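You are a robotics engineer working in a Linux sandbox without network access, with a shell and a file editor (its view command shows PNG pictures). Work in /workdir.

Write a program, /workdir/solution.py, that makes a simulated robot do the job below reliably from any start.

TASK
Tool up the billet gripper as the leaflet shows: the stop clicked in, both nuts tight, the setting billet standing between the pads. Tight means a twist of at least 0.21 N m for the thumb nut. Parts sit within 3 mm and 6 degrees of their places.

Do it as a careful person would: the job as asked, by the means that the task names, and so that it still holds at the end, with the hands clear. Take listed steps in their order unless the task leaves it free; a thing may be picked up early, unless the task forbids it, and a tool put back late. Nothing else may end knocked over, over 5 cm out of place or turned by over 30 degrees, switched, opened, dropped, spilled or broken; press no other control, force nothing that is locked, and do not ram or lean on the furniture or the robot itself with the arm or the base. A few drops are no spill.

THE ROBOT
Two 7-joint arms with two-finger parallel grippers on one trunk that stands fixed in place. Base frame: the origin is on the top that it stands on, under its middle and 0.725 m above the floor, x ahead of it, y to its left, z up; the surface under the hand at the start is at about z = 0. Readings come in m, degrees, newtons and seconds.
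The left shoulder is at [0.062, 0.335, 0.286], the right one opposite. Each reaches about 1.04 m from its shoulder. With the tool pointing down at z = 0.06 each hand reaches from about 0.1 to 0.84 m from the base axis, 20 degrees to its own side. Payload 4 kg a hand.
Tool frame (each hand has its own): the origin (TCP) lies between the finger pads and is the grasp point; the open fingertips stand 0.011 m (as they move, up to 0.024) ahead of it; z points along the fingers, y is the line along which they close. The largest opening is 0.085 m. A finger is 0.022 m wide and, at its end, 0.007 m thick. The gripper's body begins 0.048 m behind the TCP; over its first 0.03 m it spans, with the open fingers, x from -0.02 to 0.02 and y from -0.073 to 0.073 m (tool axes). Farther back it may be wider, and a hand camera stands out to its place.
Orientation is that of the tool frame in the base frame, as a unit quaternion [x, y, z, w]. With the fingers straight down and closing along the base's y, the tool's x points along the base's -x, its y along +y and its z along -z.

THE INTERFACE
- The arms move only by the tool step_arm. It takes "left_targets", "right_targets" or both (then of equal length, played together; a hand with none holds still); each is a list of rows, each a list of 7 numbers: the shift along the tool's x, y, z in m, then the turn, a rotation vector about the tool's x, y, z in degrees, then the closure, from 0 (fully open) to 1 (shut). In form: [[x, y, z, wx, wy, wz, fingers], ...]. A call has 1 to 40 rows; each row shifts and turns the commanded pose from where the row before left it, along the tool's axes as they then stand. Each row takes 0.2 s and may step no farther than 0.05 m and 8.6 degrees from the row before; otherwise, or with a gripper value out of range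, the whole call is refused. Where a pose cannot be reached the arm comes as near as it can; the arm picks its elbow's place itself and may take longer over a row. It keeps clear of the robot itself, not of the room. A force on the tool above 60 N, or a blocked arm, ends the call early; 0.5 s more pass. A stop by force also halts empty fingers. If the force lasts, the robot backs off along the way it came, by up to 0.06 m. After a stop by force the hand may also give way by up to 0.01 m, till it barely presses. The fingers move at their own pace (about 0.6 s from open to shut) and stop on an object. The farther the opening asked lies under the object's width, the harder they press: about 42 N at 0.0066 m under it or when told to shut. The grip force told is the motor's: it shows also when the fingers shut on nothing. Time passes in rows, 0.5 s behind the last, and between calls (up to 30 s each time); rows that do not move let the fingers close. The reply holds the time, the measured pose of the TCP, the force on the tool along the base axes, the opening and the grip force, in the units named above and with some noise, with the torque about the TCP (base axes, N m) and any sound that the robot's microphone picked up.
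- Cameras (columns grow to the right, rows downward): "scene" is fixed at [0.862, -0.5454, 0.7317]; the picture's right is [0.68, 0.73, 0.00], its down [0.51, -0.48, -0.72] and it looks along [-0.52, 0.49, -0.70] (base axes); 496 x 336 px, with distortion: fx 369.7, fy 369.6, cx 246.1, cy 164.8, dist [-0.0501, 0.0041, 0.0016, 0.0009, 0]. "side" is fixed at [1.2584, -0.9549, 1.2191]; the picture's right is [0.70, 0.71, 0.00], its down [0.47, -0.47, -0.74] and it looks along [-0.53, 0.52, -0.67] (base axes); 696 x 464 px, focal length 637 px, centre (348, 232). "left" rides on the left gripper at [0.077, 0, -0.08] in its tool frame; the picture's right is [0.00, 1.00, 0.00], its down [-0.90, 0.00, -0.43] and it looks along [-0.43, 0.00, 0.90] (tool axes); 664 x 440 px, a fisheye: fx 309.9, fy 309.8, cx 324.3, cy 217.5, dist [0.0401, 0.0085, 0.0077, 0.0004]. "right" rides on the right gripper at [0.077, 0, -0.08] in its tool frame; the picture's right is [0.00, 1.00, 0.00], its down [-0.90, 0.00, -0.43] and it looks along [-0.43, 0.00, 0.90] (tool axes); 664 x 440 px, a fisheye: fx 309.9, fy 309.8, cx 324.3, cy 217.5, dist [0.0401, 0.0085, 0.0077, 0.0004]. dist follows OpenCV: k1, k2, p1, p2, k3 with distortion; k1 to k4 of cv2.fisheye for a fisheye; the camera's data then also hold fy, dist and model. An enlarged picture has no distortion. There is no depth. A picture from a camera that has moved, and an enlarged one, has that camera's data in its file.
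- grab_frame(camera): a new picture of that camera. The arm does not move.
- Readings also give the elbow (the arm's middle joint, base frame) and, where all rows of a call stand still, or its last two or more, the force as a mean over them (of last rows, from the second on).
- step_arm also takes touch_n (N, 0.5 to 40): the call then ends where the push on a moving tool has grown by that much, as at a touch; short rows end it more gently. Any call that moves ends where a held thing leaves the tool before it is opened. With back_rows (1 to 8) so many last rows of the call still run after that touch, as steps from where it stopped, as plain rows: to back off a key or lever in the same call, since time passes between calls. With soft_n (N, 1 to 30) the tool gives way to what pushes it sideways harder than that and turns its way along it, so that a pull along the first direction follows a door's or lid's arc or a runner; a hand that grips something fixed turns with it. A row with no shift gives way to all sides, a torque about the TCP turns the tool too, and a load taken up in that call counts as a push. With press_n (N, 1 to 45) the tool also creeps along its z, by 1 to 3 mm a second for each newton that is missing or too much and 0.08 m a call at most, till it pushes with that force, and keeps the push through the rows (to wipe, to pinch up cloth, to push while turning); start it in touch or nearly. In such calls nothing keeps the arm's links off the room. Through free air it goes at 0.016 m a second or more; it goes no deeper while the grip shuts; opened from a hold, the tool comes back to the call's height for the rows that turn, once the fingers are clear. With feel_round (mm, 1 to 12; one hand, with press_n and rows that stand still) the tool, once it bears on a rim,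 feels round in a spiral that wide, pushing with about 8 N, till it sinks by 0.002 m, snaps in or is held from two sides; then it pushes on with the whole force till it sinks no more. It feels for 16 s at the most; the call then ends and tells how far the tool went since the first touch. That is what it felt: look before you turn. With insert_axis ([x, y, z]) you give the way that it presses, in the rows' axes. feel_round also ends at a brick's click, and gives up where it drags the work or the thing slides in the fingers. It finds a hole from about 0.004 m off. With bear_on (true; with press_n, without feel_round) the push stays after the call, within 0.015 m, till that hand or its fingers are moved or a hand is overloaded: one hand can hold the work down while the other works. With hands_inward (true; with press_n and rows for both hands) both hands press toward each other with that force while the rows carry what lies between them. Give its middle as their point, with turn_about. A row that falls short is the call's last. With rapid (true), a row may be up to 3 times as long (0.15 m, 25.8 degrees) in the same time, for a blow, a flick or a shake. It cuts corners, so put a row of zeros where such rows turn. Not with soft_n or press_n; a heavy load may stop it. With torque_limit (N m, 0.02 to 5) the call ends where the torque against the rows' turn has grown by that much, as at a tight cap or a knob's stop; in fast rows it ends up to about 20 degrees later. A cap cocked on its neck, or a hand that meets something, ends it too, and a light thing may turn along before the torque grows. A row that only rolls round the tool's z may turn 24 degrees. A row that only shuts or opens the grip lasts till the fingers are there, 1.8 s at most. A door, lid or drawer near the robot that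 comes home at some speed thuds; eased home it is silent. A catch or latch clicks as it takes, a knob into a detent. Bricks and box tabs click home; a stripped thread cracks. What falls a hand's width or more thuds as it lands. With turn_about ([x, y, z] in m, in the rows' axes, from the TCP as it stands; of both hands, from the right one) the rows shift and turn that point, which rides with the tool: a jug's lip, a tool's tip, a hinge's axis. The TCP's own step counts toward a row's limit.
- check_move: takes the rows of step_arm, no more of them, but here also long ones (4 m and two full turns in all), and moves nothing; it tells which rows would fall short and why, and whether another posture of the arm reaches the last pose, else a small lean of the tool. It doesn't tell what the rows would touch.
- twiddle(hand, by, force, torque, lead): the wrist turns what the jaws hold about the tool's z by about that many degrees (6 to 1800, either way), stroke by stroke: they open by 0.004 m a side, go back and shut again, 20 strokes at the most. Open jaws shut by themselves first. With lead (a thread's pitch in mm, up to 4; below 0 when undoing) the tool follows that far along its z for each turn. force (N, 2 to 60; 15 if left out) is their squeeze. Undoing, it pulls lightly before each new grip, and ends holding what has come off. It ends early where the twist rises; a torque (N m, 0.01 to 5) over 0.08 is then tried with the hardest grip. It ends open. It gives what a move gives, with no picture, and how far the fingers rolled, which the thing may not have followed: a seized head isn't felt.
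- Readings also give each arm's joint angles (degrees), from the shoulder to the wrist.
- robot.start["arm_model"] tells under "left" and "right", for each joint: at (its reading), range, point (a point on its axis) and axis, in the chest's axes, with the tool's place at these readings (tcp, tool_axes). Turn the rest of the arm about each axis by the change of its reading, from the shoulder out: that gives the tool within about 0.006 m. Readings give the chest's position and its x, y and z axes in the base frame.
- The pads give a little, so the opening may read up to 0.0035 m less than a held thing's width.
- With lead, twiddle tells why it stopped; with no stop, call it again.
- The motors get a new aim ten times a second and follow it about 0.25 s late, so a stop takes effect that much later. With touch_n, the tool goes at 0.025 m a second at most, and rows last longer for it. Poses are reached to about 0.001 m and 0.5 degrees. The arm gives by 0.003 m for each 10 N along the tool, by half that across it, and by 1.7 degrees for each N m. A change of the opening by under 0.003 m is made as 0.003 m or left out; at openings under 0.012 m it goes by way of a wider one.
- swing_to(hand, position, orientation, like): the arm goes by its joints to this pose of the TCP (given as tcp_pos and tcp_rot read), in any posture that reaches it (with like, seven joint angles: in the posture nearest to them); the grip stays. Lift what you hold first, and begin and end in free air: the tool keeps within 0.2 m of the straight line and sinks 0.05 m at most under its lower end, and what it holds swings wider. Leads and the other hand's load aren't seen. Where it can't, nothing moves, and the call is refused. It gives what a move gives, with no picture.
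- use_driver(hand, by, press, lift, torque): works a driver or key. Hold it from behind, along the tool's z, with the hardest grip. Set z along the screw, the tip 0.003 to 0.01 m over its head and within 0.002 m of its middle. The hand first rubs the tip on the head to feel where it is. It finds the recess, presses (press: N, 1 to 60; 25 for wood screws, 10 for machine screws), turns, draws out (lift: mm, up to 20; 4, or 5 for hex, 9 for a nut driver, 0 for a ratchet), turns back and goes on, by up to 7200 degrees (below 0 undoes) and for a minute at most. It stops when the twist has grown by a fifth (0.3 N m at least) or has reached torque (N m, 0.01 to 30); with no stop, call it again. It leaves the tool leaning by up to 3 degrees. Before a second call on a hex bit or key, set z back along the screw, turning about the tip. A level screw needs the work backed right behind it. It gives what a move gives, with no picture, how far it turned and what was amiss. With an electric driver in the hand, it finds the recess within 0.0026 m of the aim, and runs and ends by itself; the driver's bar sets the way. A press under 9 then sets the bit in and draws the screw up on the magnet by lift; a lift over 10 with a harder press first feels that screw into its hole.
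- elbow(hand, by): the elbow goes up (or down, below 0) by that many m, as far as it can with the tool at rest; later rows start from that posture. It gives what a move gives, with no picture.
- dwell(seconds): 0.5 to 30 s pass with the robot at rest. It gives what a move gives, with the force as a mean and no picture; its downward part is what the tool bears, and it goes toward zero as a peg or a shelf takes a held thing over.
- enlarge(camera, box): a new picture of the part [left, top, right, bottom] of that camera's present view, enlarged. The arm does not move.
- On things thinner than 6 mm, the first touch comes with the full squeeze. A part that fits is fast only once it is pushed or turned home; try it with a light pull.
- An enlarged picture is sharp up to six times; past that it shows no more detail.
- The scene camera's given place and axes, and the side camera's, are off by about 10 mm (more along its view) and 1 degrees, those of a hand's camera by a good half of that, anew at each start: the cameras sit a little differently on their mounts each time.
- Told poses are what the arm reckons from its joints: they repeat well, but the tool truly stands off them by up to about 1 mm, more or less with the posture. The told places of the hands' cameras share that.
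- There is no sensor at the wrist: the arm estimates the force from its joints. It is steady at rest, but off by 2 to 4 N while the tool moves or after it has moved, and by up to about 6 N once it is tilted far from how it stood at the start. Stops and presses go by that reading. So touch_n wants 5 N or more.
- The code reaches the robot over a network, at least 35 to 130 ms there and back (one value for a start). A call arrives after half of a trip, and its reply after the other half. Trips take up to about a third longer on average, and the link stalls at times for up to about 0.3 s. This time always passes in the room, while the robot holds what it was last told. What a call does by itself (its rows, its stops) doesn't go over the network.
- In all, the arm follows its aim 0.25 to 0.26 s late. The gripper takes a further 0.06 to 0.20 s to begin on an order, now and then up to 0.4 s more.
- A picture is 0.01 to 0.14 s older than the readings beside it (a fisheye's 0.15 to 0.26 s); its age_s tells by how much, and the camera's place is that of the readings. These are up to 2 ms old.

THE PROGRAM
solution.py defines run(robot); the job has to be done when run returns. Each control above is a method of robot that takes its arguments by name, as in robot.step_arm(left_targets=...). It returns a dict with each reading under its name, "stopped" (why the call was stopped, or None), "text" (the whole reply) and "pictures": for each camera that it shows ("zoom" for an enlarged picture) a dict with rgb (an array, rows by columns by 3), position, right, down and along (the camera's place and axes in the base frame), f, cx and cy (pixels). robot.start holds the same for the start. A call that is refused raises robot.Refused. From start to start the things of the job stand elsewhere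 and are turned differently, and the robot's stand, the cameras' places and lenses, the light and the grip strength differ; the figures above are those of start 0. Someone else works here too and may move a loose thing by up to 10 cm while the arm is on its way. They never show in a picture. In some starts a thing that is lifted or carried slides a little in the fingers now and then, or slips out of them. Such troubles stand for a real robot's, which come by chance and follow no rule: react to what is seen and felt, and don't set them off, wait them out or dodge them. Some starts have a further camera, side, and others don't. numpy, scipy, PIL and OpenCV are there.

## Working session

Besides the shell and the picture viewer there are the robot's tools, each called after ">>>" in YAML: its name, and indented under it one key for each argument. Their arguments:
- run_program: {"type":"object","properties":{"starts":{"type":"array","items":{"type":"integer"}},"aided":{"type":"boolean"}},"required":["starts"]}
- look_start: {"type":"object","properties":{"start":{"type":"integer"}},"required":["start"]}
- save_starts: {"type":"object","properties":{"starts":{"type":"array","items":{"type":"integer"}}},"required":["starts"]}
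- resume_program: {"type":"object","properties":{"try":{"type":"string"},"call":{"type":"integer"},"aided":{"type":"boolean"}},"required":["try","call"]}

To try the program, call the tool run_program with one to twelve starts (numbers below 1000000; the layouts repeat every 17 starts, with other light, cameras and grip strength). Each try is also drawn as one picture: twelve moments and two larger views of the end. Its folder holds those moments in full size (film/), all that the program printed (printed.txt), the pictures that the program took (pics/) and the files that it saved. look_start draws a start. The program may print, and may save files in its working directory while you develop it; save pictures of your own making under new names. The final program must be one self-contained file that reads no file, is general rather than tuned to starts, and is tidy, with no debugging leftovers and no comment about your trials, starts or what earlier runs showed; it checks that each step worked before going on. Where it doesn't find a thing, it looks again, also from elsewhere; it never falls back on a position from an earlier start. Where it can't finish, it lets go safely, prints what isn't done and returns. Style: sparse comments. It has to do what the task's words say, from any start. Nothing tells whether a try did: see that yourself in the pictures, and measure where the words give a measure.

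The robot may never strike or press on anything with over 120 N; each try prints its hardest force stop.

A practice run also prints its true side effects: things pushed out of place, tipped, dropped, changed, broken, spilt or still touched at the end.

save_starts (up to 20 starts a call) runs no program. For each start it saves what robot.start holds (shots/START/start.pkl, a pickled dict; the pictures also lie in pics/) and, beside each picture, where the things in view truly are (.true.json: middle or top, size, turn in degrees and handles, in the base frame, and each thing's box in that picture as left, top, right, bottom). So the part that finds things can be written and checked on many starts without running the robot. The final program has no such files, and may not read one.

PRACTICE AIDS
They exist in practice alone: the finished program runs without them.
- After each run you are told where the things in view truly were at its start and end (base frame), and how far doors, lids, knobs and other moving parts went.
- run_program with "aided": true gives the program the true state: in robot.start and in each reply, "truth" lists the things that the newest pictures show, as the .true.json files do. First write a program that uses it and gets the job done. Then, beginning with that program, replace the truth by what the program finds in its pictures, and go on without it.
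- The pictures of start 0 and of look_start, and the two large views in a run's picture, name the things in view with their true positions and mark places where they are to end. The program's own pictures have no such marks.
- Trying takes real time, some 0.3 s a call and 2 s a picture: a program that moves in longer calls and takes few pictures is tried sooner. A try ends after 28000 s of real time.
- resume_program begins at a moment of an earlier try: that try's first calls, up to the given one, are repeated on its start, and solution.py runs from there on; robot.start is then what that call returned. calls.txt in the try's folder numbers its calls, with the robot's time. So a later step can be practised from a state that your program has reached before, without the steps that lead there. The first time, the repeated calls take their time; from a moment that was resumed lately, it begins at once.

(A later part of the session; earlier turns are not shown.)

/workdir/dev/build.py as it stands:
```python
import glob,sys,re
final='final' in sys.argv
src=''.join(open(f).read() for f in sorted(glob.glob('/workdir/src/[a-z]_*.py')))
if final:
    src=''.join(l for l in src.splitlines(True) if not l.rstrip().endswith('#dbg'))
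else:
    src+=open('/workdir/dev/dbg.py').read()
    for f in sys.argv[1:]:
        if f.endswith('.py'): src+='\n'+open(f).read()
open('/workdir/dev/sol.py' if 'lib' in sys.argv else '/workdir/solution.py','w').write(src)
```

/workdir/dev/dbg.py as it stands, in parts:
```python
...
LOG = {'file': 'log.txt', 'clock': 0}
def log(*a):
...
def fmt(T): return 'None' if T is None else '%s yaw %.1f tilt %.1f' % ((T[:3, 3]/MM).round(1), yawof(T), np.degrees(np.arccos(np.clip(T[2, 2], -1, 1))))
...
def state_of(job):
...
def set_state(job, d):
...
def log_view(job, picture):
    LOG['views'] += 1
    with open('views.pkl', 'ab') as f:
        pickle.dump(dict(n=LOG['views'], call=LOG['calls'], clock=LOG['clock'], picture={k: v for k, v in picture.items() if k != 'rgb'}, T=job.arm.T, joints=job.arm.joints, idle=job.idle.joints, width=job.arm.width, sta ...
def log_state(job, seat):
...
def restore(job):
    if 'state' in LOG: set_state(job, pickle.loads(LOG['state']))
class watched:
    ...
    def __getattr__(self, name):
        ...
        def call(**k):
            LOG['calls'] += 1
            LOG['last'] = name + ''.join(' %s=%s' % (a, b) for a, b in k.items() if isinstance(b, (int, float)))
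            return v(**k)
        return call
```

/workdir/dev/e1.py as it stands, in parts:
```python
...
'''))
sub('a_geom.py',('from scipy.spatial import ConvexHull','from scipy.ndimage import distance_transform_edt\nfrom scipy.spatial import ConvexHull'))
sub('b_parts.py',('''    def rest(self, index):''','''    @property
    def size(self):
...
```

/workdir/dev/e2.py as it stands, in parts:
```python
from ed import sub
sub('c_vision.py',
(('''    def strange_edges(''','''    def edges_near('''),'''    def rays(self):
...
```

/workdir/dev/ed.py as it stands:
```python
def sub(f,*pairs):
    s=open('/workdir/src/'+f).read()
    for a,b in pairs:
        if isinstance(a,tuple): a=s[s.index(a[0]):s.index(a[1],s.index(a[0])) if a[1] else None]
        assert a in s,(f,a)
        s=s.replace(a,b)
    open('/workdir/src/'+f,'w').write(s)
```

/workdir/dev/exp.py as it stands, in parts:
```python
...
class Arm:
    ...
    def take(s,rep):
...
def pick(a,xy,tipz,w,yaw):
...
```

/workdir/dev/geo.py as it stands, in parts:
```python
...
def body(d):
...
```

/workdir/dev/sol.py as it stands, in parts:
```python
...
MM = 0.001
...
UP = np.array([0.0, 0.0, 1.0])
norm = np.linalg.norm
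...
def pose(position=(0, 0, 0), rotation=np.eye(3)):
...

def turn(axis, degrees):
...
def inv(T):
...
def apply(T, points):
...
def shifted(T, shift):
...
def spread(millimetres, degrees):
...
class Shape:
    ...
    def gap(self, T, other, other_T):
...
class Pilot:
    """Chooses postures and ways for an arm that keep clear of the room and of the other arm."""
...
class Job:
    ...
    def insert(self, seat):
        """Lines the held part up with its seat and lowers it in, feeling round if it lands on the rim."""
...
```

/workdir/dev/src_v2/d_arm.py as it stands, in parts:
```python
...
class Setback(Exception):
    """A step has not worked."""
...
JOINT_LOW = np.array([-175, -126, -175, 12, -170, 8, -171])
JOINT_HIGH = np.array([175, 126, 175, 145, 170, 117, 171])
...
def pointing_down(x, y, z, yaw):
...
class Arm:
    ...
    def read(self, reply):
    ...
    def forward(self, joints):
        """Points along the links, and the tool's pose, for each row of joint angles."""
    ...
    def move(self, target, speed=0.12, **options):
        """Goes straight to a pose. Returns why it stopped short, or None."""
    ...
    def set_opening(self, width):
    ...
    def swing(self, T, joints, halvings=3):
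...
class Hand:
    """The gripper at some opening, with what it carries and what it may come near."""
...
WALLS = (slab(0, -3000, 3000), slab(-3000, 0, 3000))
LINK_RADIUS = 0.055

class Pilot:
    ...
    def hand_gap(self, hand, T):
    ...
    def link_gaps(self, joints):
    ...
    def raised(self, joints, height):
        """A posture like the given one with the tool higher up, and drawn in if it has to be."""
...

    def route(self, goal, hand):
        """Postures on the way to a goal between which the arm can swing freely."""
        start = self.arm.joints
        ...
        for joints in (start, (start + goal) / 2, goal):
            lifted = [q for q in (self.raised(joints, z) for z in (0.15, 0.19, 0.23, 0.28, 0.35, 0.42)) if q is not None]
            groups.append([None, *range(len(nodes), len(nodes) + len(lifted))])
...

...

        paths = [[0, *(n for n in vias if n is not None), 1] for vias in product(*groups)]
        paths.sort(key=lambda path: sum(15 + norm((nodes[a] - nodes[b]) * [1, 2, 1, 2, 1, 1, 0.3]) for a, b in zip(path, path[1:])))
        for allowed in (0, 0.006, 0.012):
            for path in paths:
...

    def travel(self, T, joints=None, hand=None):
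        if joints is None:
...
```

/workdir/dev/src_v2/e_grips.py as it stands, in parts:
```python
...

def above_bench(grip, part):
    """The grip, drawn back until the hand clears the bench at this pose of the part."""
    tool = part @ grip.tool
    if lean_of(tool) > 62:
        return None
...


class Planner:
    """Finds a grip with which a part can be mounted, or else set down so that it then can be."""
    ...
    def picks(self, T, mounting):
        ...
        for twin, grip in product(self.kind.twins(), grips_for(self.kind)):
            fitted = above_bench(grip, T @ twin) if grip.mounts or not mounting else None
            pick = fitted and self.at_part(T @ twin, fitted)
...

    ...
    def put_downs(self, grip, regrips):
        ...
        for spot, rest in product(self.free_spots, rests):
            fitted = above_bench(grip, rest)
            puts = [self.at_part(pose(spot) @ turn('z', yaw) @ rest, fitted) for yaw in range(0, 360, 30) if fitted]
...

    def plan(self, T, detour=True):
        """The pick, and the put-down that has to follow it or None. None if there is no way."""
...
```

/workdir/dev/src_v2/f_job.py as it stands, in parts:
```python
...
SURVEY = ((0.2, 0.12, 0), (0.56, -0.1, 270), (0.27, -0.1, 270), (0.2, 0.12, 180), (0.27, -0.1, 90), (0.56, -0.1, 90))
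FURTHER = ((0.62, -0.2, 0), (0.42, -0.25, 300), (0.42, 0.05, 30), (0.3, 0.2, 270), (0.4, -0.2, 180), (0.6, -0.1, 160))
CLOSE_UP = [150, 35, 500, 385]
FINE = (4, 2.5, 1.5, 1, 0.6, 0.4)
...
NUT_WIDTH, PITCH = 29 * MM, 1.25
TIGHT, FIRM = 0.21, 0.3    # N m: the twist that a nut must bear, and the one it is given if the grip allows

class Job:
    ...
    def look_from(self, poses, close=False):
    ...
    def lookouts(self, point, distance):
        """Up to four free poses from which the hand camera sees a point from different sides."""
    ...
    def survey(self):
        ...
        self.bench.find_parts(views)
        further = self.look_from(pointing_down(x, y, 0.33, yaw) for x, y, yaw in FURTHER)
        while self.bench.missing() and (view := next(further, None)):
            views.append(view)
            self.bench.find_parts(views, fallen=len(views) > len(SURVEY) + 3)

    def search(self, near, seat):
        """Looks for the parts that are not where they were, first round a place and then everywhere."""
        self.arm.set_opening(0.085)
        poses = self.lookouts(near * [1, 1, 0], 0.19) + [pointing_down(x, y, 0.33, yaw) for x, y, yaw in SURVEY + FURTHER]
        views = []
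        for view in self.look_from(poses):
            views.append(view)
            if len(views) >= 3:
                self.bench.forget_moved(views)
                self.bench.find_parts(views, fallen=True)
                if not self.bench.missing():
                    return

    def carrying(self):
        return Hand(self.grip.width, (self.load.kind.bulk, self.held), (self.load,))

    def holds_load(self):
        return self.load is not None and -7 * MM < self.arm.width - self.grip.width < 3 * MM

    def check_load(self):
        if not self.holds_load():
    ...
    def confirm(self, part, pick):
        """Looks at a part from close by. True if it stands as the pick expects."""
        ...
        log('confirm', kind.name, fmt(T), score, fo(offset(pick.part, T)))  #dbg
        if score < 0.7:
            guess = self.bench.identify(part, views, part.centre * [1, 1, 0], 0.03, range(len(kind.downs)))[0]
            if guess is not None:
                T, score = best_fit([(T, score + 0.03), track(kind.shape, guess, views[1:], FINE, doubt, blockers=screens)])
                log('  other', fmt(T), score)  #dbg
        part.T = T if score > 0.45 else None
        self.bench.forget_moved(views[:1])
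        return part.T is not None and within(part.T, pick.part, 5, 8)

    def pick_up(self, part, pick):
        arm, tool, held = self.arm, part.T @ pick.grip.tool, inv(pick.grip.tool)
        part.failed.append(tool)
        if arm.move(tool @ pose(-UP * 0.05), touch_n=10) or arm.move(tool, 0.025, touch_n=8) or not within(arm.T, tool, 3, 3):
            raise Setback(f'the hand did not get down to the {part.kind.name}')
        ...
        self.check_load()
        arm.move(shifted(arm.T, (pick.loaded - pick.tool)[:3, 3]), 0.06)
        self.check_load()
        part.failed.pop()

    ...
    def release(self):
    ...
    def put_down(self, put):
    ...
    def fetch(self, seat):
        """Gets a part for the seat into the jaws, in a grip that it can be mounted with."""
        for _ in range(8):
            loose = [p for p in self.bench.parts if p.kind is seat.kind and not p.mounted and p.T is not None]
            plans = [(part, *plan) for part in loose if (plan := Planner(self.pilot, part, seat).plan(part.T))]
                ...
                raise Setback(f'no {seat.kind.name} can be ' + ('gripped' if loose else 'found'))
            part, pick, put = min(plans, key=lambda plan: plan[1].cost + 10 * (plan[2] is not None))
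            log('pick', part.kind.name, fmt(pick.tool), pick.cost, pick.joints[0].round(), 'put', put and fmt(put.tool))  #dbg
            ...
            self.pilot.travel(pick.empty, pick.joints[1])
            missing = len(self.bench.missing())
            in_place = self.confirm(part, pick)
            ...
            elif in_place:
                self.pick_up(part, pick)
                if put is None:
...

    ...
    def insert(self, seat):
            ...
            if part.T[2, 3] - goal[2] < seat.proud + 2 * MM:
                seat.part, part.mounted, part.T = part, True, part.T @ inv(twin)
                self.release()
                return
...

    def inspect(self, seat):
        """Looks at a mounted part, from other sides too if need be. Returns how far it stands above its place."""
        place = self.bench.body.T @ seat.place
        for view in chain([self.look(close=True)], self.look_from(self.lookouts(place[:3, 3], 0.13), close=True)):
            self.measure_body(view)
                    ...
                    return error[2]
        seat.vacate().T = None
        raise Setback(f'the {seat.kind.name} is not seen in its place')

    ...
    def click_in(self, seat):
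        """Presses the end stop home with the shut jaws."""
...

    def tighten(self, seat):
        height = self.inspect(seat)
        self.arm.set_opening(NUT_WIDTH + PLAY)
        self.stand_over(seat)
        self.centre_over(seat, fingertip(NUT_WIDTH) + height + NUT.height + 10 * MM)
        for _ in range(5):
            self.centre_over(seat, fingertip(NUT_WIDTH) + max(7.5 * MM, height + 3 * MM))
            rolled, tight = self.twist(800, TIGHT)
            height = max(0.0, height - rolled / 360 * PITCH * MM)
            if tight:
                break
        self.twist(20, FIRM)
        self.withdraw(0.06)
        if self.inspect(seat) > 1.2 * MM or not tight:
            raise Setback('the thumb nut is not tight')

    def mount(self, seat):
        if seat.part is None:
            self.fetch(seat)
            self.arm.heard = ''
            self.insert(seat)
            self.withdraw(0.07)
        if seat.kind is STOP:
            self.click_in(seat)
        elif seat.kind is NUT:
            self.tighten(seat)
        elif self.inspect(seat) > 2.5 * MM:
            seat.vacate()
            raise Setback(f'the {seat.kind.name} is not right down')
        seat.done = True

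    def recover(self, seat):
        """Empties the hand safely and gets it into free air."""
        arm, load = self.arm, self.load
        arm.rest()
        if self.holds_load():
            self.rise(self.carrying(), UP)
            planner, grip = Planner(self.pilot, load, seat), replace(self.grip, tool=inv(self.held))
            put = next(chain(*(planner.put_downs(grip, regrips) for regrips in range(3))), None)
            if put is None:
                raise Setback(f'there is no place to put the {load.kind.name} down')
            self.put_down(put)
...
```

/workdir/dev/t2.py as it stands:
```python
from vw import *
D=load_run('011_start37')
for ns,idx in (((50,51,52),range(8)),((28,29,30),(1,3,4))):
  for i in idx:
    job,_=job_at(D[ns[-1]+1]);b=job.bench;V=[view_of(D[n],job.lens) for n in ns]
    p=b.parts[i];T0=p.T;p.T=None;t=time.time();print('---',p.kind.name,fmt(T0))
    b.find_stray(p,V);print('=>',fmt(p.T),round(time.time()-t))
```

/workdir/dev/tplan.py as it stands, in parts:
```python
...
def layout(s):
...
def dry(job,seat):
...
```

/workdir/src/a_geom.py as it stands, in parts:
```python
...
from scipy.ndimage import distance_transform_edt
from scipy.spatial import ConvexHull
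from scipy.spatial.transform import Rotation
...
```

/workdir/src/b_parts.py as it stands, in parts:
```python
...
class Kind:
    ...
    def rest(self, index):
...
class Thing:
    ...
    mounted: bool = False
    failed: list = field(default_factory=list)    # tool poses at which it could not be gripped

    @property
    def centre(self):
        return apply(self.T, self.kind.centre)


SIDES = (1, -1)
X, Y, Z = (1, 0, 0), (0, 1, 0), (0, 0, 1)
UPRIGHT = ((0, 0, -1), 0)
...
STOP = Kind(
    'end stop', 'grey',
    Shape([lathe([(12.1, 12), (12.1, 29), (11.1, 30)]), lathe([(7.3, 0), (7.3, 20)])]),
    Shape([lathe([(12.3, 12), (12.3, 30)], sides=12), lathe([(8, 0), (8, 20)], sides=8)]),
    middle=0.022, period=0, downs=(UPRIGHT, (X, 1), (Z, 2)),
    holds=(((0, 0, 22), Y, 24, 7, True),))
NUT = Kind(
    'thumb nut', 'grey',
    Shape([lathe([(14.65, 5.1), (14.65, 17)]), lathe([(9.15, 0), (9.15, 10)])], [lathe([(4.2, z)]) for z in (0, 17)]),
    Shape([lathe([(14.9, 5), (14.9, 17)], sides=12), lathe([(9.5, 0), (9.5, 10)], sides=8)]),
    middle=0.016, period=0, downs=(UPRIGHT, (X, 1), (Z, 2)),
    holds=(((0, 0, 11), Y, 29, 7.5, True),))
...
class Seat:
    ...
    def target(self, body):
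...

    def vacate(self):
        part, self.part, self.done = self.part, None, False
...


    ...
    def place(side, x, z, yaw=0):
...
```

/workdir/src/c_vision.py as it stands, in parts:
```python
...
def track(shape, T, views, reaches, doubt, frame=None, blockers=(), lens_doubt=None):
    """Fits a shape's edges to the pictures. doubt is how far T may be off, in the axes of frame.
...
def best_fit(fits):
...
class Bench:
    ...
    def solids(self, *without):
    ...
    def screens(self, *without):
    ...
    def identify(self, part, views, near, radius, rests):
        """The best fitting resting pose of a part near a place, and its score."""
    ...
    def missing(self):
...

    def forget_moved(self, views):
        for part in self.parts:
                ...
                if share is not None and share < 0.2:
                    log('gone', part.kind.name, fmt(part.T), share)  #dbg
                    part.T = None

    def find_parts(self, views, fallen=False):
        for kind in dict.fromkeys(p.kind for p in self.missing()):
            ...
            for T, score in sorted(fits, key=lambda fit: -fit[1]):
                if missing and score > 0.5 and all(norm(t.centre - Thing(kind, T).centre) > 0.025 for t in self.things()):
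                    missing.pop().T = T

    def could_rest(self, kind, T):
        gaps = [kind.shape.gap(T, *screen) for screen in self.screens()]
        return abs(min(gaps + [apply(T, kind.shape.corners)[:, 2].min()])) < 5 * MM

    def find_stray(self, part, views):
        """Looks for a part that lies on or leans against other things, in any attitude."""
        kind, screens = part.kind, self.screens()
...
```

```bash
cd /workdir/dev && cat > e3.py <<'E'
from ed import sub
sub('b_parts.py',
('''    failed: list = field(default_factory=list)    # tool poses at which it could not be gripped
''','''    lost_at: np.ndarray = None
    failed: list = field(default_factory=list)    # tool poses at which it could not be gripped
'''),
('''        return apply(self.T, self.kind.centre)
''','''        return apply(self.T, self.kind.centre)

    def lose(self):
        self.lost_at, self.T = self.centre * [1, 1, 0], None
'''),
('''    def vacate(self):''','''    def take(self, part, T):
        self.part, part.mounted, part.T = part, True, T

    def vacate(self):'''))
sub('c_vision.py',
(('''    def could_rest(''','''    def find_stray('''),'''    def could_rest(self, kind, T):
        points = apply(T, kind.shape.probes)
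        gaps = np.min([shape.distance(apply(inv(S), points)) for shape, S in self.screens()] + [points[:, 2]], axis=0)
        return gaps.min() < 5 * MM and np.mean(gaps < -3 * MM) < 0.15

'''),
('''share)  #dbg
                    part.T = None''','''share)  #dbg
                    part.lose()'''),
('''def find_parts(self, views, fallen=False):''','''def find_parts(self, views, fallen=False, least=0.5):'''),
('''if missing and score > 0.5 and''','''if missing and score > least and'''))
sub('d_arm.py',
(('''        paths = [[0,''','''        for allowed in'''),'''        def length(path):
            legs = sum(15 + norm((nodes[a] - nodes[b]) * [1, 2, 1, 2, 1, 1, 0.3]) for a, b in zip(path, path[1:]))
            return legs + 1000 * max(heights[n] for n in path) * bool(hand.load)

        heights = [T[2, 3] for T in self.arm.forward(nodes)[1]]
        paths = sorted(([0, *(n for n in vias if n is not None), 1] for vias in product(*groups)), key=length)
'''),
('for z in (0.15, 0.19, 0.23, 0.28, 0.35, 0.42)','for z in (0.13, 0.16, 0.19, 0.23, 0.28, 0.35, 0.42)'))
sub('e_grips.py',
('''def above_bench(grip, part):
    """The grip, drawn back until the hand clears the bench at this pose of the part."""
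    tool = part @ grip.tool
''','''def above_support(grip, kind, part):
    """The grip, drawn back until the hand clears what the part lies on at this pose."""
    tool = shifted(part, -UP * apply(part, kind.shape.corners)[:, 2].min()) @ grip.tool
'''),
('above_bench(grip, T @ twin)','above_support(grip, self.kind, T @ twin)'),
('above_bench(grip, rest)','above_support(grip, self.kind, rest)'))
sub('f_job.py',
('TIGHT, FIRM = 0.21, 0.3 ','TIGHT, FIRM = 0.21, 0.35 '),
(('''        further = self.look_from(''','''    def carrying('''),'''        further = self.look_from(pointing_down(x, y, 0.33, yaw) for x, y, yaw in FURTHER)
        while self.bench.missing() and (view := next(further, None)):
            views.append(view)
            self.bench.find_parts(views)

    def search(self):
        """Looks for the missing parts: where they were lost, then on the body, then all over the bench."""
        bench, views = self.bench, []
        places = [p.lost_at for p in bench.missing() if p.lost_at is not None] + [bench.body.T[:3, 3]]
        self.arm.set_opening(0.085)
        poses = [T for place in places for T in self.lookouts(place, SEARCH_HEIGHT)]
        for view in self.look_from(poses + [pointing_down(x, y, 0.33, yaw) for x, y, yaw in SURVEY + FURTHER]):
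            views.append(view)
            if len(views) >= 3:
                bench.forget_moved(views)
                bench.find_parts(views, fallen=True, least=0.7 if len(views) < 10 else 0.5)
            if len(views) % 4 == 0:
                for part in bench.missing():
                    bench.find_stray(part, views)
            if not bench.missing():
                break
        for part in bench.parts:
            part.lost_at = None

'''),
('''CLOSE_UP = ''','''SEARCH_HEIGHT = 0.25
CLOSE_UP = '''),
(('''        if score < 0.7:
            guess = self.bench.identify''','''        self.bench.forget_moved(views[:1])'''),'''        if score < 0.7:
            leaning, fit = track(kind.shape, T, views[1:], FINE, spread(1.5, 4), pose(part.centre), screens)
            fits = [(T, score + 0.03), (leaning, fit - 0.1)]
            guess = self.bench.identify(part, views, part.centre * [1, 1, 0], 0.03, range(len(kind.downs)))[0]
            if guess is not None:
                fits.append(track(kind.shape, guess, views[1:], FINE, doubt, blockers=screens))
            T, score = best_fit(fits)
            log('  other', fmt(T), [round(f[1], 2) for f in fits])  #dbg
        if score > 0.45:
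            part.T = T
        else:
            part.lose()
'''),
('''        arm.move(shifted(arm.T, (pick.loaded - pick.tool)[:3, 3]), 0.06)
        self.check_load()
''','''        stuck = arm.move(shifted(arm.T, (pick.loaded - pick.tool)[:3, 3]), 0.025, touch_n=20)
        self.check_load()
        if stuck:
            self.release()
            raise Setback(f'the {part.kind.name} does not come free')
'''),
(('''        for _ in range(8):
            loose =''','''            part, pick, put = min('''),'''        for _ in range(12):
            if not self.bench.loose(seat.kind) or any(p.lost_at is not None for p in self.bench.missing()):
                self.search()
            loose = self.bench.loose(seat.kind)
            plans = [(part, *plan) for part in loose if (plan := Planner(self.pilot, part, seat).plan(part.T))]
            if not plans:
                raise Setback(f'no {seat.kind.name} can be ' + ('gripped' if loose else 'found'))
'''),
(('''            missing = len(self.bench.missing())''','''                self.pick_up(part, pick)'''),'''            if self.confirm(part, pick) and all(p.lost_at is None for p in self.bench.parts):
'''),
('''                seat.part, part.mounted, part.T = part, True, part.T @ inv(twin)
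''','''                seat.take(part, part.T @ inv(twin))
'''),
('''self.lookouts(place[:3, 3], 0.13), close=True)):''','''self.lookouts(place[:3, 3], 0.12 + seat.entry), close=True)):'''),
('''        seat.vacate().T = None
''','''        seat.vacate().lose()
'''),
('''    def tighten(self, seat):
        height = self.inspect(seat)
''','''    def tighten(self, seat, height):
'''),
(('''        if seat.kind is STOP:
            self.click_in''',None),'''        height = self.inspect(seat)
        if seat.kind is STOP:
            self.click_in(seat)
        elif seat.kind is NUT:
            self.tighten(seat, height)
        elif height > 2.5 * MM:
            seat.vacate()
            raise Setback(f'the {seat.kind.name} is not right down')
        seat.done = True

    def rise(self, hand, direction):
        for distance in np.arange(0, 0.16, 0.02):
            T = shifted(self.arm.T, direction * distance)
            if min(self.pilot.hand_gap(hand, T), self.pilot.height(hand, T) - 0.03) > 0.025:
                break
        self.arm.move(T, 0.06)

    def clear_hand(self):
        self.rise(Hand(self.arm.width), -self.arm.T[:3, 2])
        high = self.pilot.raised(self.arm.joints, SEARCH_HEIGHT)
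        if high is not None:
            with suppress(Setback):
                self.arm.swing(self.arm.forward(high)[1][0], high)

    def recover(self, seat):
        """Empties the hand safely and gets it into free air."""
        arm, load = self.arm, self.load
        arm.rest()
        if self.holds_load():
            self.rise(self.carrying(), UP)
            planner, grip = Planner(self.pilot, load, seat), replace(self.grip, tool=inv(self.held))
            for put in islice(chain(*(planner.put_downs(grip, regrips) for regrips in range(3))), 1):
                with suppress(Setback):
                    self.put_down(put)
        if self.holds_load():
            arm.move(shifted(arm.T, -UP * arm.T[2, 3]), 0.025, touch_n=7)
        if self.load:
            load.T, target = arm.T @ self.held, seat.target(self.bench.body)
            self.release()
            if norm((load.T - target)[:2, 3]) < 0.015:
                seat.take(load, target)
            else:
                load.lose()
        self.clear_hand()

    def persist(self, seat):
        for tries_left in reversed(range(8)):
            log_state(self, seat)  #dbg
            try:
                return self.mount(seat)
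            except (Setback, self.robot.Refused) as setback:
                log('SETBACK', setback)  #dbg
                if LOG.get('strict'): raise  #dbg
                self.recover(seat)
                if not tries_left:
                    raise
                print(f'Trying again: {setback}.')

    def work(self):
        self.survey()
        for seat in self.seats:
            if seat.done: continue  #dbg
            self.persist(seat)
        self.clear_hand()


def run(robot):
    robot = watched(robot)  #dbg
    job = Job(robot)
    restore(job)  #dbg
    try:
        job.work()
    except (Setback, robot.Refused) as setback:
        print(f'Stopped: {setback}. Not done:', ', '.join(seat.kind.name for seat in job.seats if not seat.done))
    else:
        print('The gripper is tooled up.')
'''))
E
python3 e3.py && python3 - <<'E'
s=open('/workdir/dev/dbg.py').read()
s=s.replace("if 'state' in LOG: set_state(job, pickle.loads(LOG['state']))","if 'state' in LOG: set_state(job, pickle.loads(LOG['state'])); job.survey = lambda: None")
s=s.replace("            return v(**k)\n","            rep = v(**k)\n            if 'truth' in rep: LOG['truth'] = rep['truth']\n            return rep\n")
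s=s.replace("state=state_of(job)), f)","state=state_of(job), truth=LOG.get('truth')), f)")
open('/workdir/dev/dbg.py','w').write(s)
E
python3 build.py lib && python3 t2.py | grep -E "^(---|=>)" & cd /workdir/dev && sleep 2 && python3 tplan.py 0 1 2 3 4 5 6 7 8; wait
```

```text
0 [ 0.4  -0.07] 4 sto 44mm/15^^ | fin 15mm++^ | fin 7mm/15>15+ 65mm^ | nut 14mm/15+^^^ | nut 13mm+^^ | pad 11mm^ | pad 13mm^^ | bil 99mm+  swing 164s cpu 18s
1 [ 0.4  -0.07] 4 sto 22mm/15+^^ | fin 78mm | fin 55mm/15+^ | nut 24mm/15+^ | nut 16mm/15+ | pad 33mm^ | pad 11mm/0>0+^ 23mm^ | bil 28mm/15^^  swing 150s cpu 16s
2 [0.23 0.05] 4 sto 12mm | fin 49mm | fin 3mm/15+^ | nut 28mm/15+^ | nut 15mm/15+ | pad 11mm+^ | pad 8mm+^ | bil 55mm/15^  swing 138s cpu 13s
--- gripper finger [562.7 -68.1  65.2] yaw -180.0 tilt 0.0
=> [562.  -67.   64.1] yaw -180.0 tilt 0.2 5
--- gripper finger [437.3 -67.7  65. ] yaw -0.2 tilt 0.0
=> None 1
--- jaw pad [349.3   1.2   0.2] yaw -171.0 tilt 0.0
=> None 1
--- jaw pad [ 634.2 -214.9    0.2] yaw 9.7 tilt 0.0
=> [ 634.3 -214.9    0.2] yaw 9.7 tilt 0.2 3
--- setting billet [ 694.8 -180.     0.3] yaw 114.8 tilt 0.0
=> [ 695.1 -179.9   -0.8] yaw 25.6 tilt 0.1 4
--- end stop [499.8 -68.   43.6] yaw -180.0 tilt 0.0
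=> None 9
--- thumb nut [585.  -67.8  76.8] yaw 0.0 tilt 0.0
=> [584.7 -66.8  76.1] yaw -0.1 tilt 0.6 3
--- thumb nut [414.8 -68.1  77.1] yaw -180.0 tilt 0.0
=> None 11
--- gripper finger [437.9 -67.7  65. ] yaw -0.2 tilt 0.0
=> [437.1 -66.3  64.2] yaw 0.4 tilt 0.1 7
--- jaw pad [ 639.6 -230.5    0.8] yaw 6.4 tilt 0.0
=> [ 641.  -230.4   -0. ] yaw 5.2 tilt 0.8 4
--- setting billet [ 694.8 -180.     0.3] yaw 114.8 tilt 0.0
=> [ 696.1 -179.6   -0.4] yaw 26.0 tilt 0.5 4
3 [ 0.5  -0.07] 4 sto 50mm/15^ | fin 14mm++ | fin 70mm/15>15++^ 54mm | nut 8mm/15+ | nut 4mm/15++^ | pad 12mm/15^ | pad 15mm+^ | bil 51mm+^  swing 125s cpu 15s
4 [0.18 0.  ] 4 sto 47mm+ | fin 30mm | fin 14mm^^ | nut 17mm+^ | nut 16mm/15+^ | pad 11mm/15+^^ | pad 2mm/15+^^ | bil 63mm/15^  swing 145s cpu 10s
5 [ 0.5  -0.07] 4 sto 39mm^^ | fin 52mm/15^ | fin 24mm/30>30^^ 31mm | nut 22mm/15+^ | nut 5mm/15++ | pad 29mm/15^ | pad 8mm^ | bil 73mm+^  swing 149s cpu 18s
6 [ 0.5  -0.07] 4 sto 15mm/15^ | fin 15mm++^ | fin 11mm^ | nut 11mm/15+^ | nut 36mm/15+^ | pad 49mm/15+^ | pad 15mm+^ | bil 53mm/30^^  swing 137s cpu 12s
7 [ 0.5  -0.07] 4 sto 47mm/15^ | fin 16mm/15++^^ | fin 22mm+^ | nut 13mm+ | nut 16mm+^ | pad 29mm^ | pad 5mm+^ | bil 64mm/15+^  swing 144s cpu 12s
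8 [ 0.5  -0.07] 4 sto 20mm^ | fin 51mm/15+ | fin 18mm+^ | nut 50mm/15+^ | nut 9mm+^ | pad 46mm/15+ | pad 7mm+ | bil 64mm/15++^  swing 124s cpu 15s
```

```bash
cd /workdir/dev && python3 - <<'E'
from ed import sub
sub('c_vision.py',('''    def forget_moved(''','''    def loose(self, kind):
        return [part for part in self.parts if part.kind is kind and part.T is not None and not part.mounted]

    def forget_moved('''))
E
python3 build.py lib && cat > tfall.py <<'E'
"""Planner check with fallen parts at random places."""
from tplan import *
LOG['file']=''
def trial(seed):
    rng=np.random.default_rng(seed);job=layout(int(rng.integers(17)));b=job.bench
    k=[0,2,4,6,7][seed%5]
    for seat in job.seats[:k]: seat.take(b.loose(seat.kind)[0],seat.target(b.body))
    seat=job.seats[k];p=b.loose(seat.kind)[0];i=1+(seed//5)%(len(p.kind.downs)-1);a=p.T[:3,3]
    while True:
        x=a+(seat.target(b.body)[:3,3]-a)*rng.uniform()+rng.normal(size=3)*.03
        T=pose(x*[1,1,0])@turn('z',rng.uniform(0,360))@p.kind.rest(i)
        g=min(p.kind.bulk.gap(T,*s) for s in b.solids(p))
        if g>0: break
    p.T=T;t=time.time()
    try:o=dry(job,seat)
    except Setback as e:o='FAIL %s'%e
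    return '%d %s rest%d %s gap %.0f: %s cpu %.0f'%(seed,p.kind.name,i,T[:2,3],g/MM,o,time.time()-t)
if __name__=='__main__':
    from multiprocessing import Pool
    S=range(int(sys.argv[1]),int(sys.argv[2])) if sys.argv[1]!='s' else map(int,sys.argv[2:])
    for o in Pool(2).imap(trial,S): print(o,flush=True)
E
timeout 570 python3 tfall.py 0 60
```

```text
0 end stop rest1 [ 0.14 -0.05] gap 27: 16mm/0>0 19mm/30>60^ 36mm+^  cpu 12
1 gripper finger rest1 [0.52 0.04] gap 0: 31mm/0>0^ 52mm/30>60+^^ 51mm^  cpu 7
2 thumb nut rest1 [ 0.55 -0.14] gap 4: FAIL  noplan cpu 0
3 jaw pad rest1 [ 0.43 -0.16] gap 23: 24mm/45>45 45mm+^  cpu 5
4 setting billet rest1 [ 0.19 -0.  ] gap 2: 4mm/0>0+^^ 3mm/30>60+^^^ 63mm+  cpu 8
5 end stop rest2 [ 0.32 -0.11] gap 25: 18mm/45>45++^^ 22mm/45>45+^ 54mm/15+  cpu 21
6 gripper finger rest2 [ 0.4  -0.14] gap 10: 5mm/0>0+^ 80mm/30>60^^ 38mm+  cpu 10
7 thumb nut rest2 [ 0.67 -0.21] gap 80: FAIL  noplan cpu 50
8 jaw pad rest2 [ 0.13 -0.03] gap 20: 3mm/15>15+^ 9mm/30>60+^ 67mm+  cpu 9
9 setting billet rest1 [ 0.63 -0.11] gap 16: 20mm/15>15 35mm/45>45+^ 54mm/15+^  cpu 12
10 end stop rest1 [0.17 0.01] gap 37: FAIL there is no free way for the arm cpu 3
11 gripper finger rest3 [ 0.35 -0.1 ] gap 47: 47mm/0>0 25mm/30>60+^ 63mm+  cpu 7
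12 thumb nut rest1 [ 0.46 -0.13] gap 8: 8mm/45>45 42mm++^  cpu 11
13 jaw pad rest3 [0.51 0.02] gap 0: FAIL  noplan cpu 0
14 setting billet rest1 [ 0.21 -0.2 ] gap 63: 57mm/45>45+^ 59mm+  cpu 4
15 end stop rest2 [ 0.26 -0.03] gap 22: FAIL there is no free way for the arm cpu 18
16 gripper finger rest4 [0.58 0.01] gap 3: FAIL  noplan cpu 0
17 thumb nut rest2 [ 0.19 -0.18] gap 85: FAIL  noplan cpu 47
18 jaw pad rest1 [ 0.56 -0.08] gap 27: 11mm/15>15 48mm/30>60+^^ 65mm+^  cpu 12
19 setting billet rest1 [ 0.74 -0.  ] gap 49: 2mm/30>60^ 51mm/15+^  cpu 2
20 end stop rest1 [ 0.12 -0.06] gap 51: FAIL there is no free way for the arm cpu 13
21 gripper finger rest1 [0.51 0.01] gap 6: 3mm/15>15^^ 5mm/45>45+^ 52mm^  cpu 8
22 thumb nut rest1 [ 0.46 -0.01] gap 4: FAIL  noplan cpu 0
23 jaw pad rest2 [ 0.53 -0.09] gap 21: 27mm/15>15+ 20mm/45>45+^ 62mm++^  cpu 14
24 setting billet rest1 [ 0.74 -0.01] gap 50: 3mm/30>60^ 51mm/15+^  cpu 2
25 end stop rest2 [ 0.29 -0.21] gap 69: 26mm/45>45++^ 25mm/30>60+^^ 42mm+  cpu 19
26 gripper finger rest2 [0.34 0.07] gap 27: 18mm/0>0^ 5mm/30>60+^^ 34mm^  cpu 10
27 thumb nut rest2 [ 0.47 -0.15] gap 24: FAIL  noplan cpu 53
28 jaw pad rest3 [0.59 0.07] gap 19: 10mm/18>30+^ 32mm/30>60+^ 56mm+^  cpu 13
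29 setting billet rest1 [ 0.52 -0.08] gap 9: 25mm/15>15+^ 41mm/30>60^ 58mm+^  cpu 13
30 end stop rest1 [ 0.26 -0.13] gap 19: 11mm/45>45^ 26mm+^  cpu 8
31 gripper finger rest3 [0.61 0.  ] gap 6: 2mm/15>15^ 23mm/45>45+^ 54mm+  cpu 6
32 thumb nut rest1 [ 0.34 -0.14] gap 8: 2mm/15>0+^^ 25mm/33>60^ 16mm  cpu 14
33 jaw pad rest1 [ 0.54 -0.22] gap 25: 22mm/45>45+^ 56mm+^  cpu 3
34 setting billet rest1 [0.61 0.05] gap 3: 9mm/45>45 60mm/15+^^  cpu 5
35 end stop rest2 [ 0.3  -0.11] gap 3: FAIL  noplan cpu 1
36 gripper finger rest4 [ 0.5  -0.14] gap 1: FAIL  noplan cpu 0
37 thumb nut rest2 [ 0.17 -0.05] gap 16: FAIL  noplan cpu 51
38 jaw pad rest2 [ 0.14 -0.14] gap 16: 8mm/30>30+^^^ 64mm/30>60^^ 25mm^  cpu 18
39 setting billet rest1 [0.74 0.04] gap 54: 69mm/45>45 52mm/15+^  cpu 4
40 end stop rest1 [ 0.39 -0.  ] gap 7: FAIL  noplan cpu 0
41 gripper finger rest1 [0.41 0.03] gap 2: 10mm/15>15^ 13mm/45>45++^^ 7mm/15  cpu 12
42 thumb nut rest1 [ 0.51 -0.15] gap 22: 10mm/30>30+ 27mm/45>45+ 54mm/15^^  cpu 17
43 jaw pad rest3 [ 0.56 -0.27] gap 93: 51mm/18>30^^ 58mm/30>60 51mm/15+^  cpu 14
44 setting billet rest1 [0.73 0.02] gap 50: FAIL  noplan cpu 0
45 end stop rest2 [ 0.26 -0.03] gap 18: FAIL there is no free way for the arm cpu 18
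46 gripper finger rest2 [0.54 0.04] gap 28: 29mm/0>0^ 13mm/45>45+^ 32mm++^  cpu 15
47 thumb nut rest2 [ 0.32 -0.14] gap 15: FAIL  noplan cpu 50
48 jaw pad rest1 [ 0.08 -0.01] gap 14: 11mm/0>0+^ 19mm/30>60^^ 66mm+  cpu 14
49 setting billet rest1 [ 0.5  -0.15] gap 25: 23mm/30>60 58mm+^  cpu 3
50 end stop rest1 [0.18 0.03] gap 33: 3mm/33>60+ 50mm+^  cpu 6
51 gripper finger rest3 [ 0.56 -0.17] gap 10: 11mm/0>0 62mm/30>60^^ 23mm/15+^^  cpu 9
52 thumb nut rest1 [ 0.54 -0.18] gap 56: 51mm/47>45+ 42mm+^^  cpu 9
53 jaw pad rest2 [0.13 0.03] gap 11: 2mm/0>0+ 8mm/30>60+^^ 67mm+  cpu 13
54 setting billet rest1 [ 0.69 -0.07] gap 6: 3mm/0>0+^ 35mm/45>45+^ 68mm/15+^  cpu 12
55 end stop rest2 [ 0.41 -0.14] gap 16: 11mm/45>45^ 26mm/30>60+^^ 47mm+  cpu 18
56 gripper finger rest4 [ 0.63 -0.14] gap 0: FAIL  noplan cpu 19
57 thumb nut rest2 [ 0.54 -0.1 ] gap 24: FAIL  noplan cpu 53
58 jaw pad rest3 [ 0.55 -0.17] gap 26: 24mm/18>30 64mm/30>60 51mm/15+^  cpu 13
59 setting billet rest1 [0.63 0.01] gap 61: 31mm/45>45^^ 60mm/15+^^  cpu 5
```

```bash
cd /workdir/dev && cat > e4.py <<'E'
from ed import sub
sub('a_geom.py',('from scipy.spatial import ConvexHull','from scipy.sparse.csgraph import dijkstra\nfrom scipy.spatial import ConvexHull'))
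sub('d_arm.py',
(('''    def route(self''','''    def travel('''),'''    def clearance(self, joints, hand):
        T = self.arm.forward(joints)[1][0]
        return min(self.link_gaps(joints)[0], self.hand_gap(hand, T), self.height(hand, T))

    def connect(self, nodes, hand, margin):
        """The vias of the shortest free way from the first node to the second; a load is carried low."""
        heights = np.array([T[2, 3] for T in self.arm.forward(nodes)[1]])
        cost = 15 + norm((nodes[:, None] - nodes) * [1, 2, 1, 2, 1, 1, 0.3], axis=2)
        cost += 800 * np.maximum(heights - heights[:2].max(), 0) * bool(hand.load)
        room = np.array([self.clearance(joints, hand) for joints in nodes])
        needed = np.r_[np.minimum(margin, 0.8 * room[:2] - (MARGIN - margin)), np.full(len(nodes) - 2, margin)]
        cost[:, 2:][:, room[2:] < margin] = np.inf

        @lru_cache(maxsize=None)
        def free(a, b):
            count = 3 + int(np.abs((nodes[b] - nodes[a]) / [3, 3, 3, 3, 5, 5, 12]).max())
            between = np.linspace(nodes[a], nodes[b], count)[1:-1]
            return all(self.clearance(q, hand) >= min(needed[[a, b]]) for i in (1, 0, 2) for q in between[i::3])

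        while (before := dijkstra(cost, indices=0, return_predecessors=True)[1])[1] >= 0:
            path = [1]
            while path[0]:
                path.insert(0, before[path[0]])
            blocked = next((leg for leg in zip(path, path[1:]) if not free(*leg)), None)
            if blocked is None:
                log('route', len(nodes), margin, heights[path].round(2), nodes[1].round())  #dbg
                return nodes[path[1:-1]]
            cost[blocked] = np.inf
        return None

    def route(self, goal, hand):
        """Postures on the way to a goal between which the arm can swing freely."""
        ends = [self.arm.joints, goal]
        over = [self.raised(joints, z) for joints in ends + [sum(ends) / 2] for z in (0.13, 0.16, 0.19, 0.23, 0.28, 0.35, 0.42)]
        nodes = np.array(ends + [joints for joints in over if joints is not None])
        scatter = np.random.default_rng(0).normal(size=(80, 7)) * [15, 10, 15, 10, 20, 15, 30]
        more = np.vstack([nodes, np.clip(np.resize(nodes, scatter.shape) + scatter, JOINT_LOW + 3, JOINT_HIGH - 3)])
        for choice, margin in ((nodes, MARGIN), (nodes, MARGIN - 6 * MM), (more, MARGIN - 6 * MM), (more, MARGIN - 12 * MM)):
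            vias = self.connect(choice, hand, margin)
            if vias is not None:
                return vias
        raise Setback('there is no free way for the arm')

'''),
('LINK_RADIUS = 0.055','LINK_RADIUS, MARGIN = 0.055, 0.022'))
E
python3 e4.py && python3 build.py lib && python3 tfall.py s 10 15 20 45 && (python3 tplan.py 0 1 2 3 & python3 tplan.py 4 5 6 7; wait)
```

```text
10 end stop rest1 [0.17 0.01] gap 37: 10mm/30>60+ 50mm+^  cpu 6
15 end stop rest2 [ 0.26 -0.03] gap 22: FAIL there is no free way for the arm cpu 16
20 end stop rest1 [ 0.12 -0.06] gap 51: FAIL there is no free way for the arm cpu 14
45 end stop rest2 [ 0.26 -0.03] gap 18: FAIL there is no free way for the arm cpu 16
4 [0.18 0.  ] 4 sto 47mm+ | fin 30mm | fin 14mm^^ | nut 17mm+^ | nut 16mm/15+^ | pad 11mm/15+^^ | pad 2mm/15+^^ | bil 63mm/15^  swing 145s cpu 11s
0 [ 0.4  -0.07] 4 sto 44mm/15^ | fin 15mm++^ | fin 7mm/15>15+ 65mm^ | nut 14mm/15+^^ | nut 13mm+^^ | pad 11mm^ | pad 13mm^^ | bil 99mm+  swing 161s cpu 19s
5 [ 0.5  -0.07] 4 sto 39mm^ | fin 52mm/15^ | fin 24mm/30>30^ 31mm | nut 22mm/15+^ | nut 5mm/15++ | pad 29mm/15^ | pad 8mm^ | bil 73mm+^  swing 146s cpu 18s
1 [ 0.4  -0.07] 4 sto 22mm/15+^^ | fin 78mm | fin 55mm/15+^ | nut 24mm/15+^ | nut 16mm/15+ | pad 33mm^ | pad 11mm/0>0+^ 23mm^ | bil 28mm/15^^  swing 150s cpu 19s
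6 [ 0.5  -0.07] 4 sto 15mm/15^ | fin 15mm++^ | fin 11mm^ | nut 11mm/15+^ | nut 36mm/15+^ | pad 49mm/15+^ | pad 15mm+^ | bil 53mm/30^^  swing 137s cpu 12s
2 [0.23 0.05] 4 sto 12mm | fin 49mm | fin 3mm/15+^ | nut 28mm/15+^ | nut 15mm/15+ | pad 11mm+^ | pad 8mm+^ | bil 55mm/15^  swing 138s cpu 13s
7 [ 0.5  -0.07] 4 sto 47mm/15^ | fin 16mm/15++^^ | fin 22mm+^ | nut 13mm+ | nut 16mm+^ | pad 29mm^ | pad 5mm+^ | bil 64mm/15+^  swing 144s cpu 13s
3 [ 0.5  -0.07] 4 sto 50mm/15^ | fin 14mm++ | fin 70mm/15>15++^ 54mm | nut 8mm/15+ | nut 4mm/15++^ | pad 12mm/15^ | pad 15mm+^ | bil 51mm+^  swing 125s cpu 18s
```

```bash
cd /workdir/dev && cat > t3.py <<'E'
from tfall import *
o=Pilot.route
def route(self,goal,hand):
    try: return o(self,goal,hand)
    except Setback:
        print('load',bool(hand.load),fmt(self.bench.body.T))
        for q in (self.arm.joints,goal):
            T=self.arm.forward(q)[1][0]
            print(q.round(),fmt(T),T[:3,2],self.link_gaps(q),self.hand_gap(hand,T),self.height(hand,T))
            print('   ',[(z,None if (r:=self.raised(q,z)) is None else round(self.clearance(r,hand)/MM)) for z in (0.13, 0.16, 0.19, 0.23, 0.28, 0.35, 0.42)])
        raise
Pilot.route=route
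for s in (15,20): print(trial(s))
E
python3 t3.py
```

```text
load True [400. -68.   0.] yaw 0.0 tilt 0.0
[ 85.  68. -55.  68.  60.  99.  10.] [  5.3 168.5  74.4] yaw 150.0 tilt 150.0 [ 0.43 -0.25 -0.87] [0.06] 0.04481930908287479 0.044799989372700126
    [(0.13, 45), (0.16, 45), (0.19, 41), (0.23, 36), (0.28, 20), (0.35, -43), (0.42, -31)]
[ 147.   70.   54.   90.    6.   59. -113.] [ 82.7 140.   92. ] yaw 0.0 tilt 120.0 [ 0.87  0.   -0.5 ] [0.06] 0.025898810150421073 0.06000000475298515
    [(0.13, 38), (0.16, 51), (0.19, 43), (0.23, 32), (0.28, 18), (0.35, 2), (0.42, -18)]
15 end stop rest2 [ 0.26 -0.03] gap 22: FAIL there is no free way for the arm cpu 16
load True [400. -68.   0.] yaw 0.0 tilt 0.0
[ 91.  53. -19.  79.  37.  77.  27.] [ 85.3 148.5  74.4] yaw 150.0 tilt 150.0 [ 0.43 -0.25 -0.87] [0.03] 0.03051183876145444 0.0447999986817135
    [(0.13, 27), (0.16, 23), (0.19, 20), (0.23, 25), (0.28, 30), (0.35, 33), (0.42, 35)]
[ 147.   70.   54.   90.    6.   59. -113.] [ 82.7 140.   92. ] yaw 0.0 tilt 120.0 [ 0.87  0.   -0.5 ] [0.06] 0.025898810150421073 0.06000000475298515
    [(0.13, 38), (0.16, 51), (0.19, 43), (0.23, 32), (0.28, 18), (0.35, 2), (0.42, -18)]
20 end stop rest1 [ 0.12 -0.06] gap 51: FAIL there is no free way for the arm cpu 15
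```

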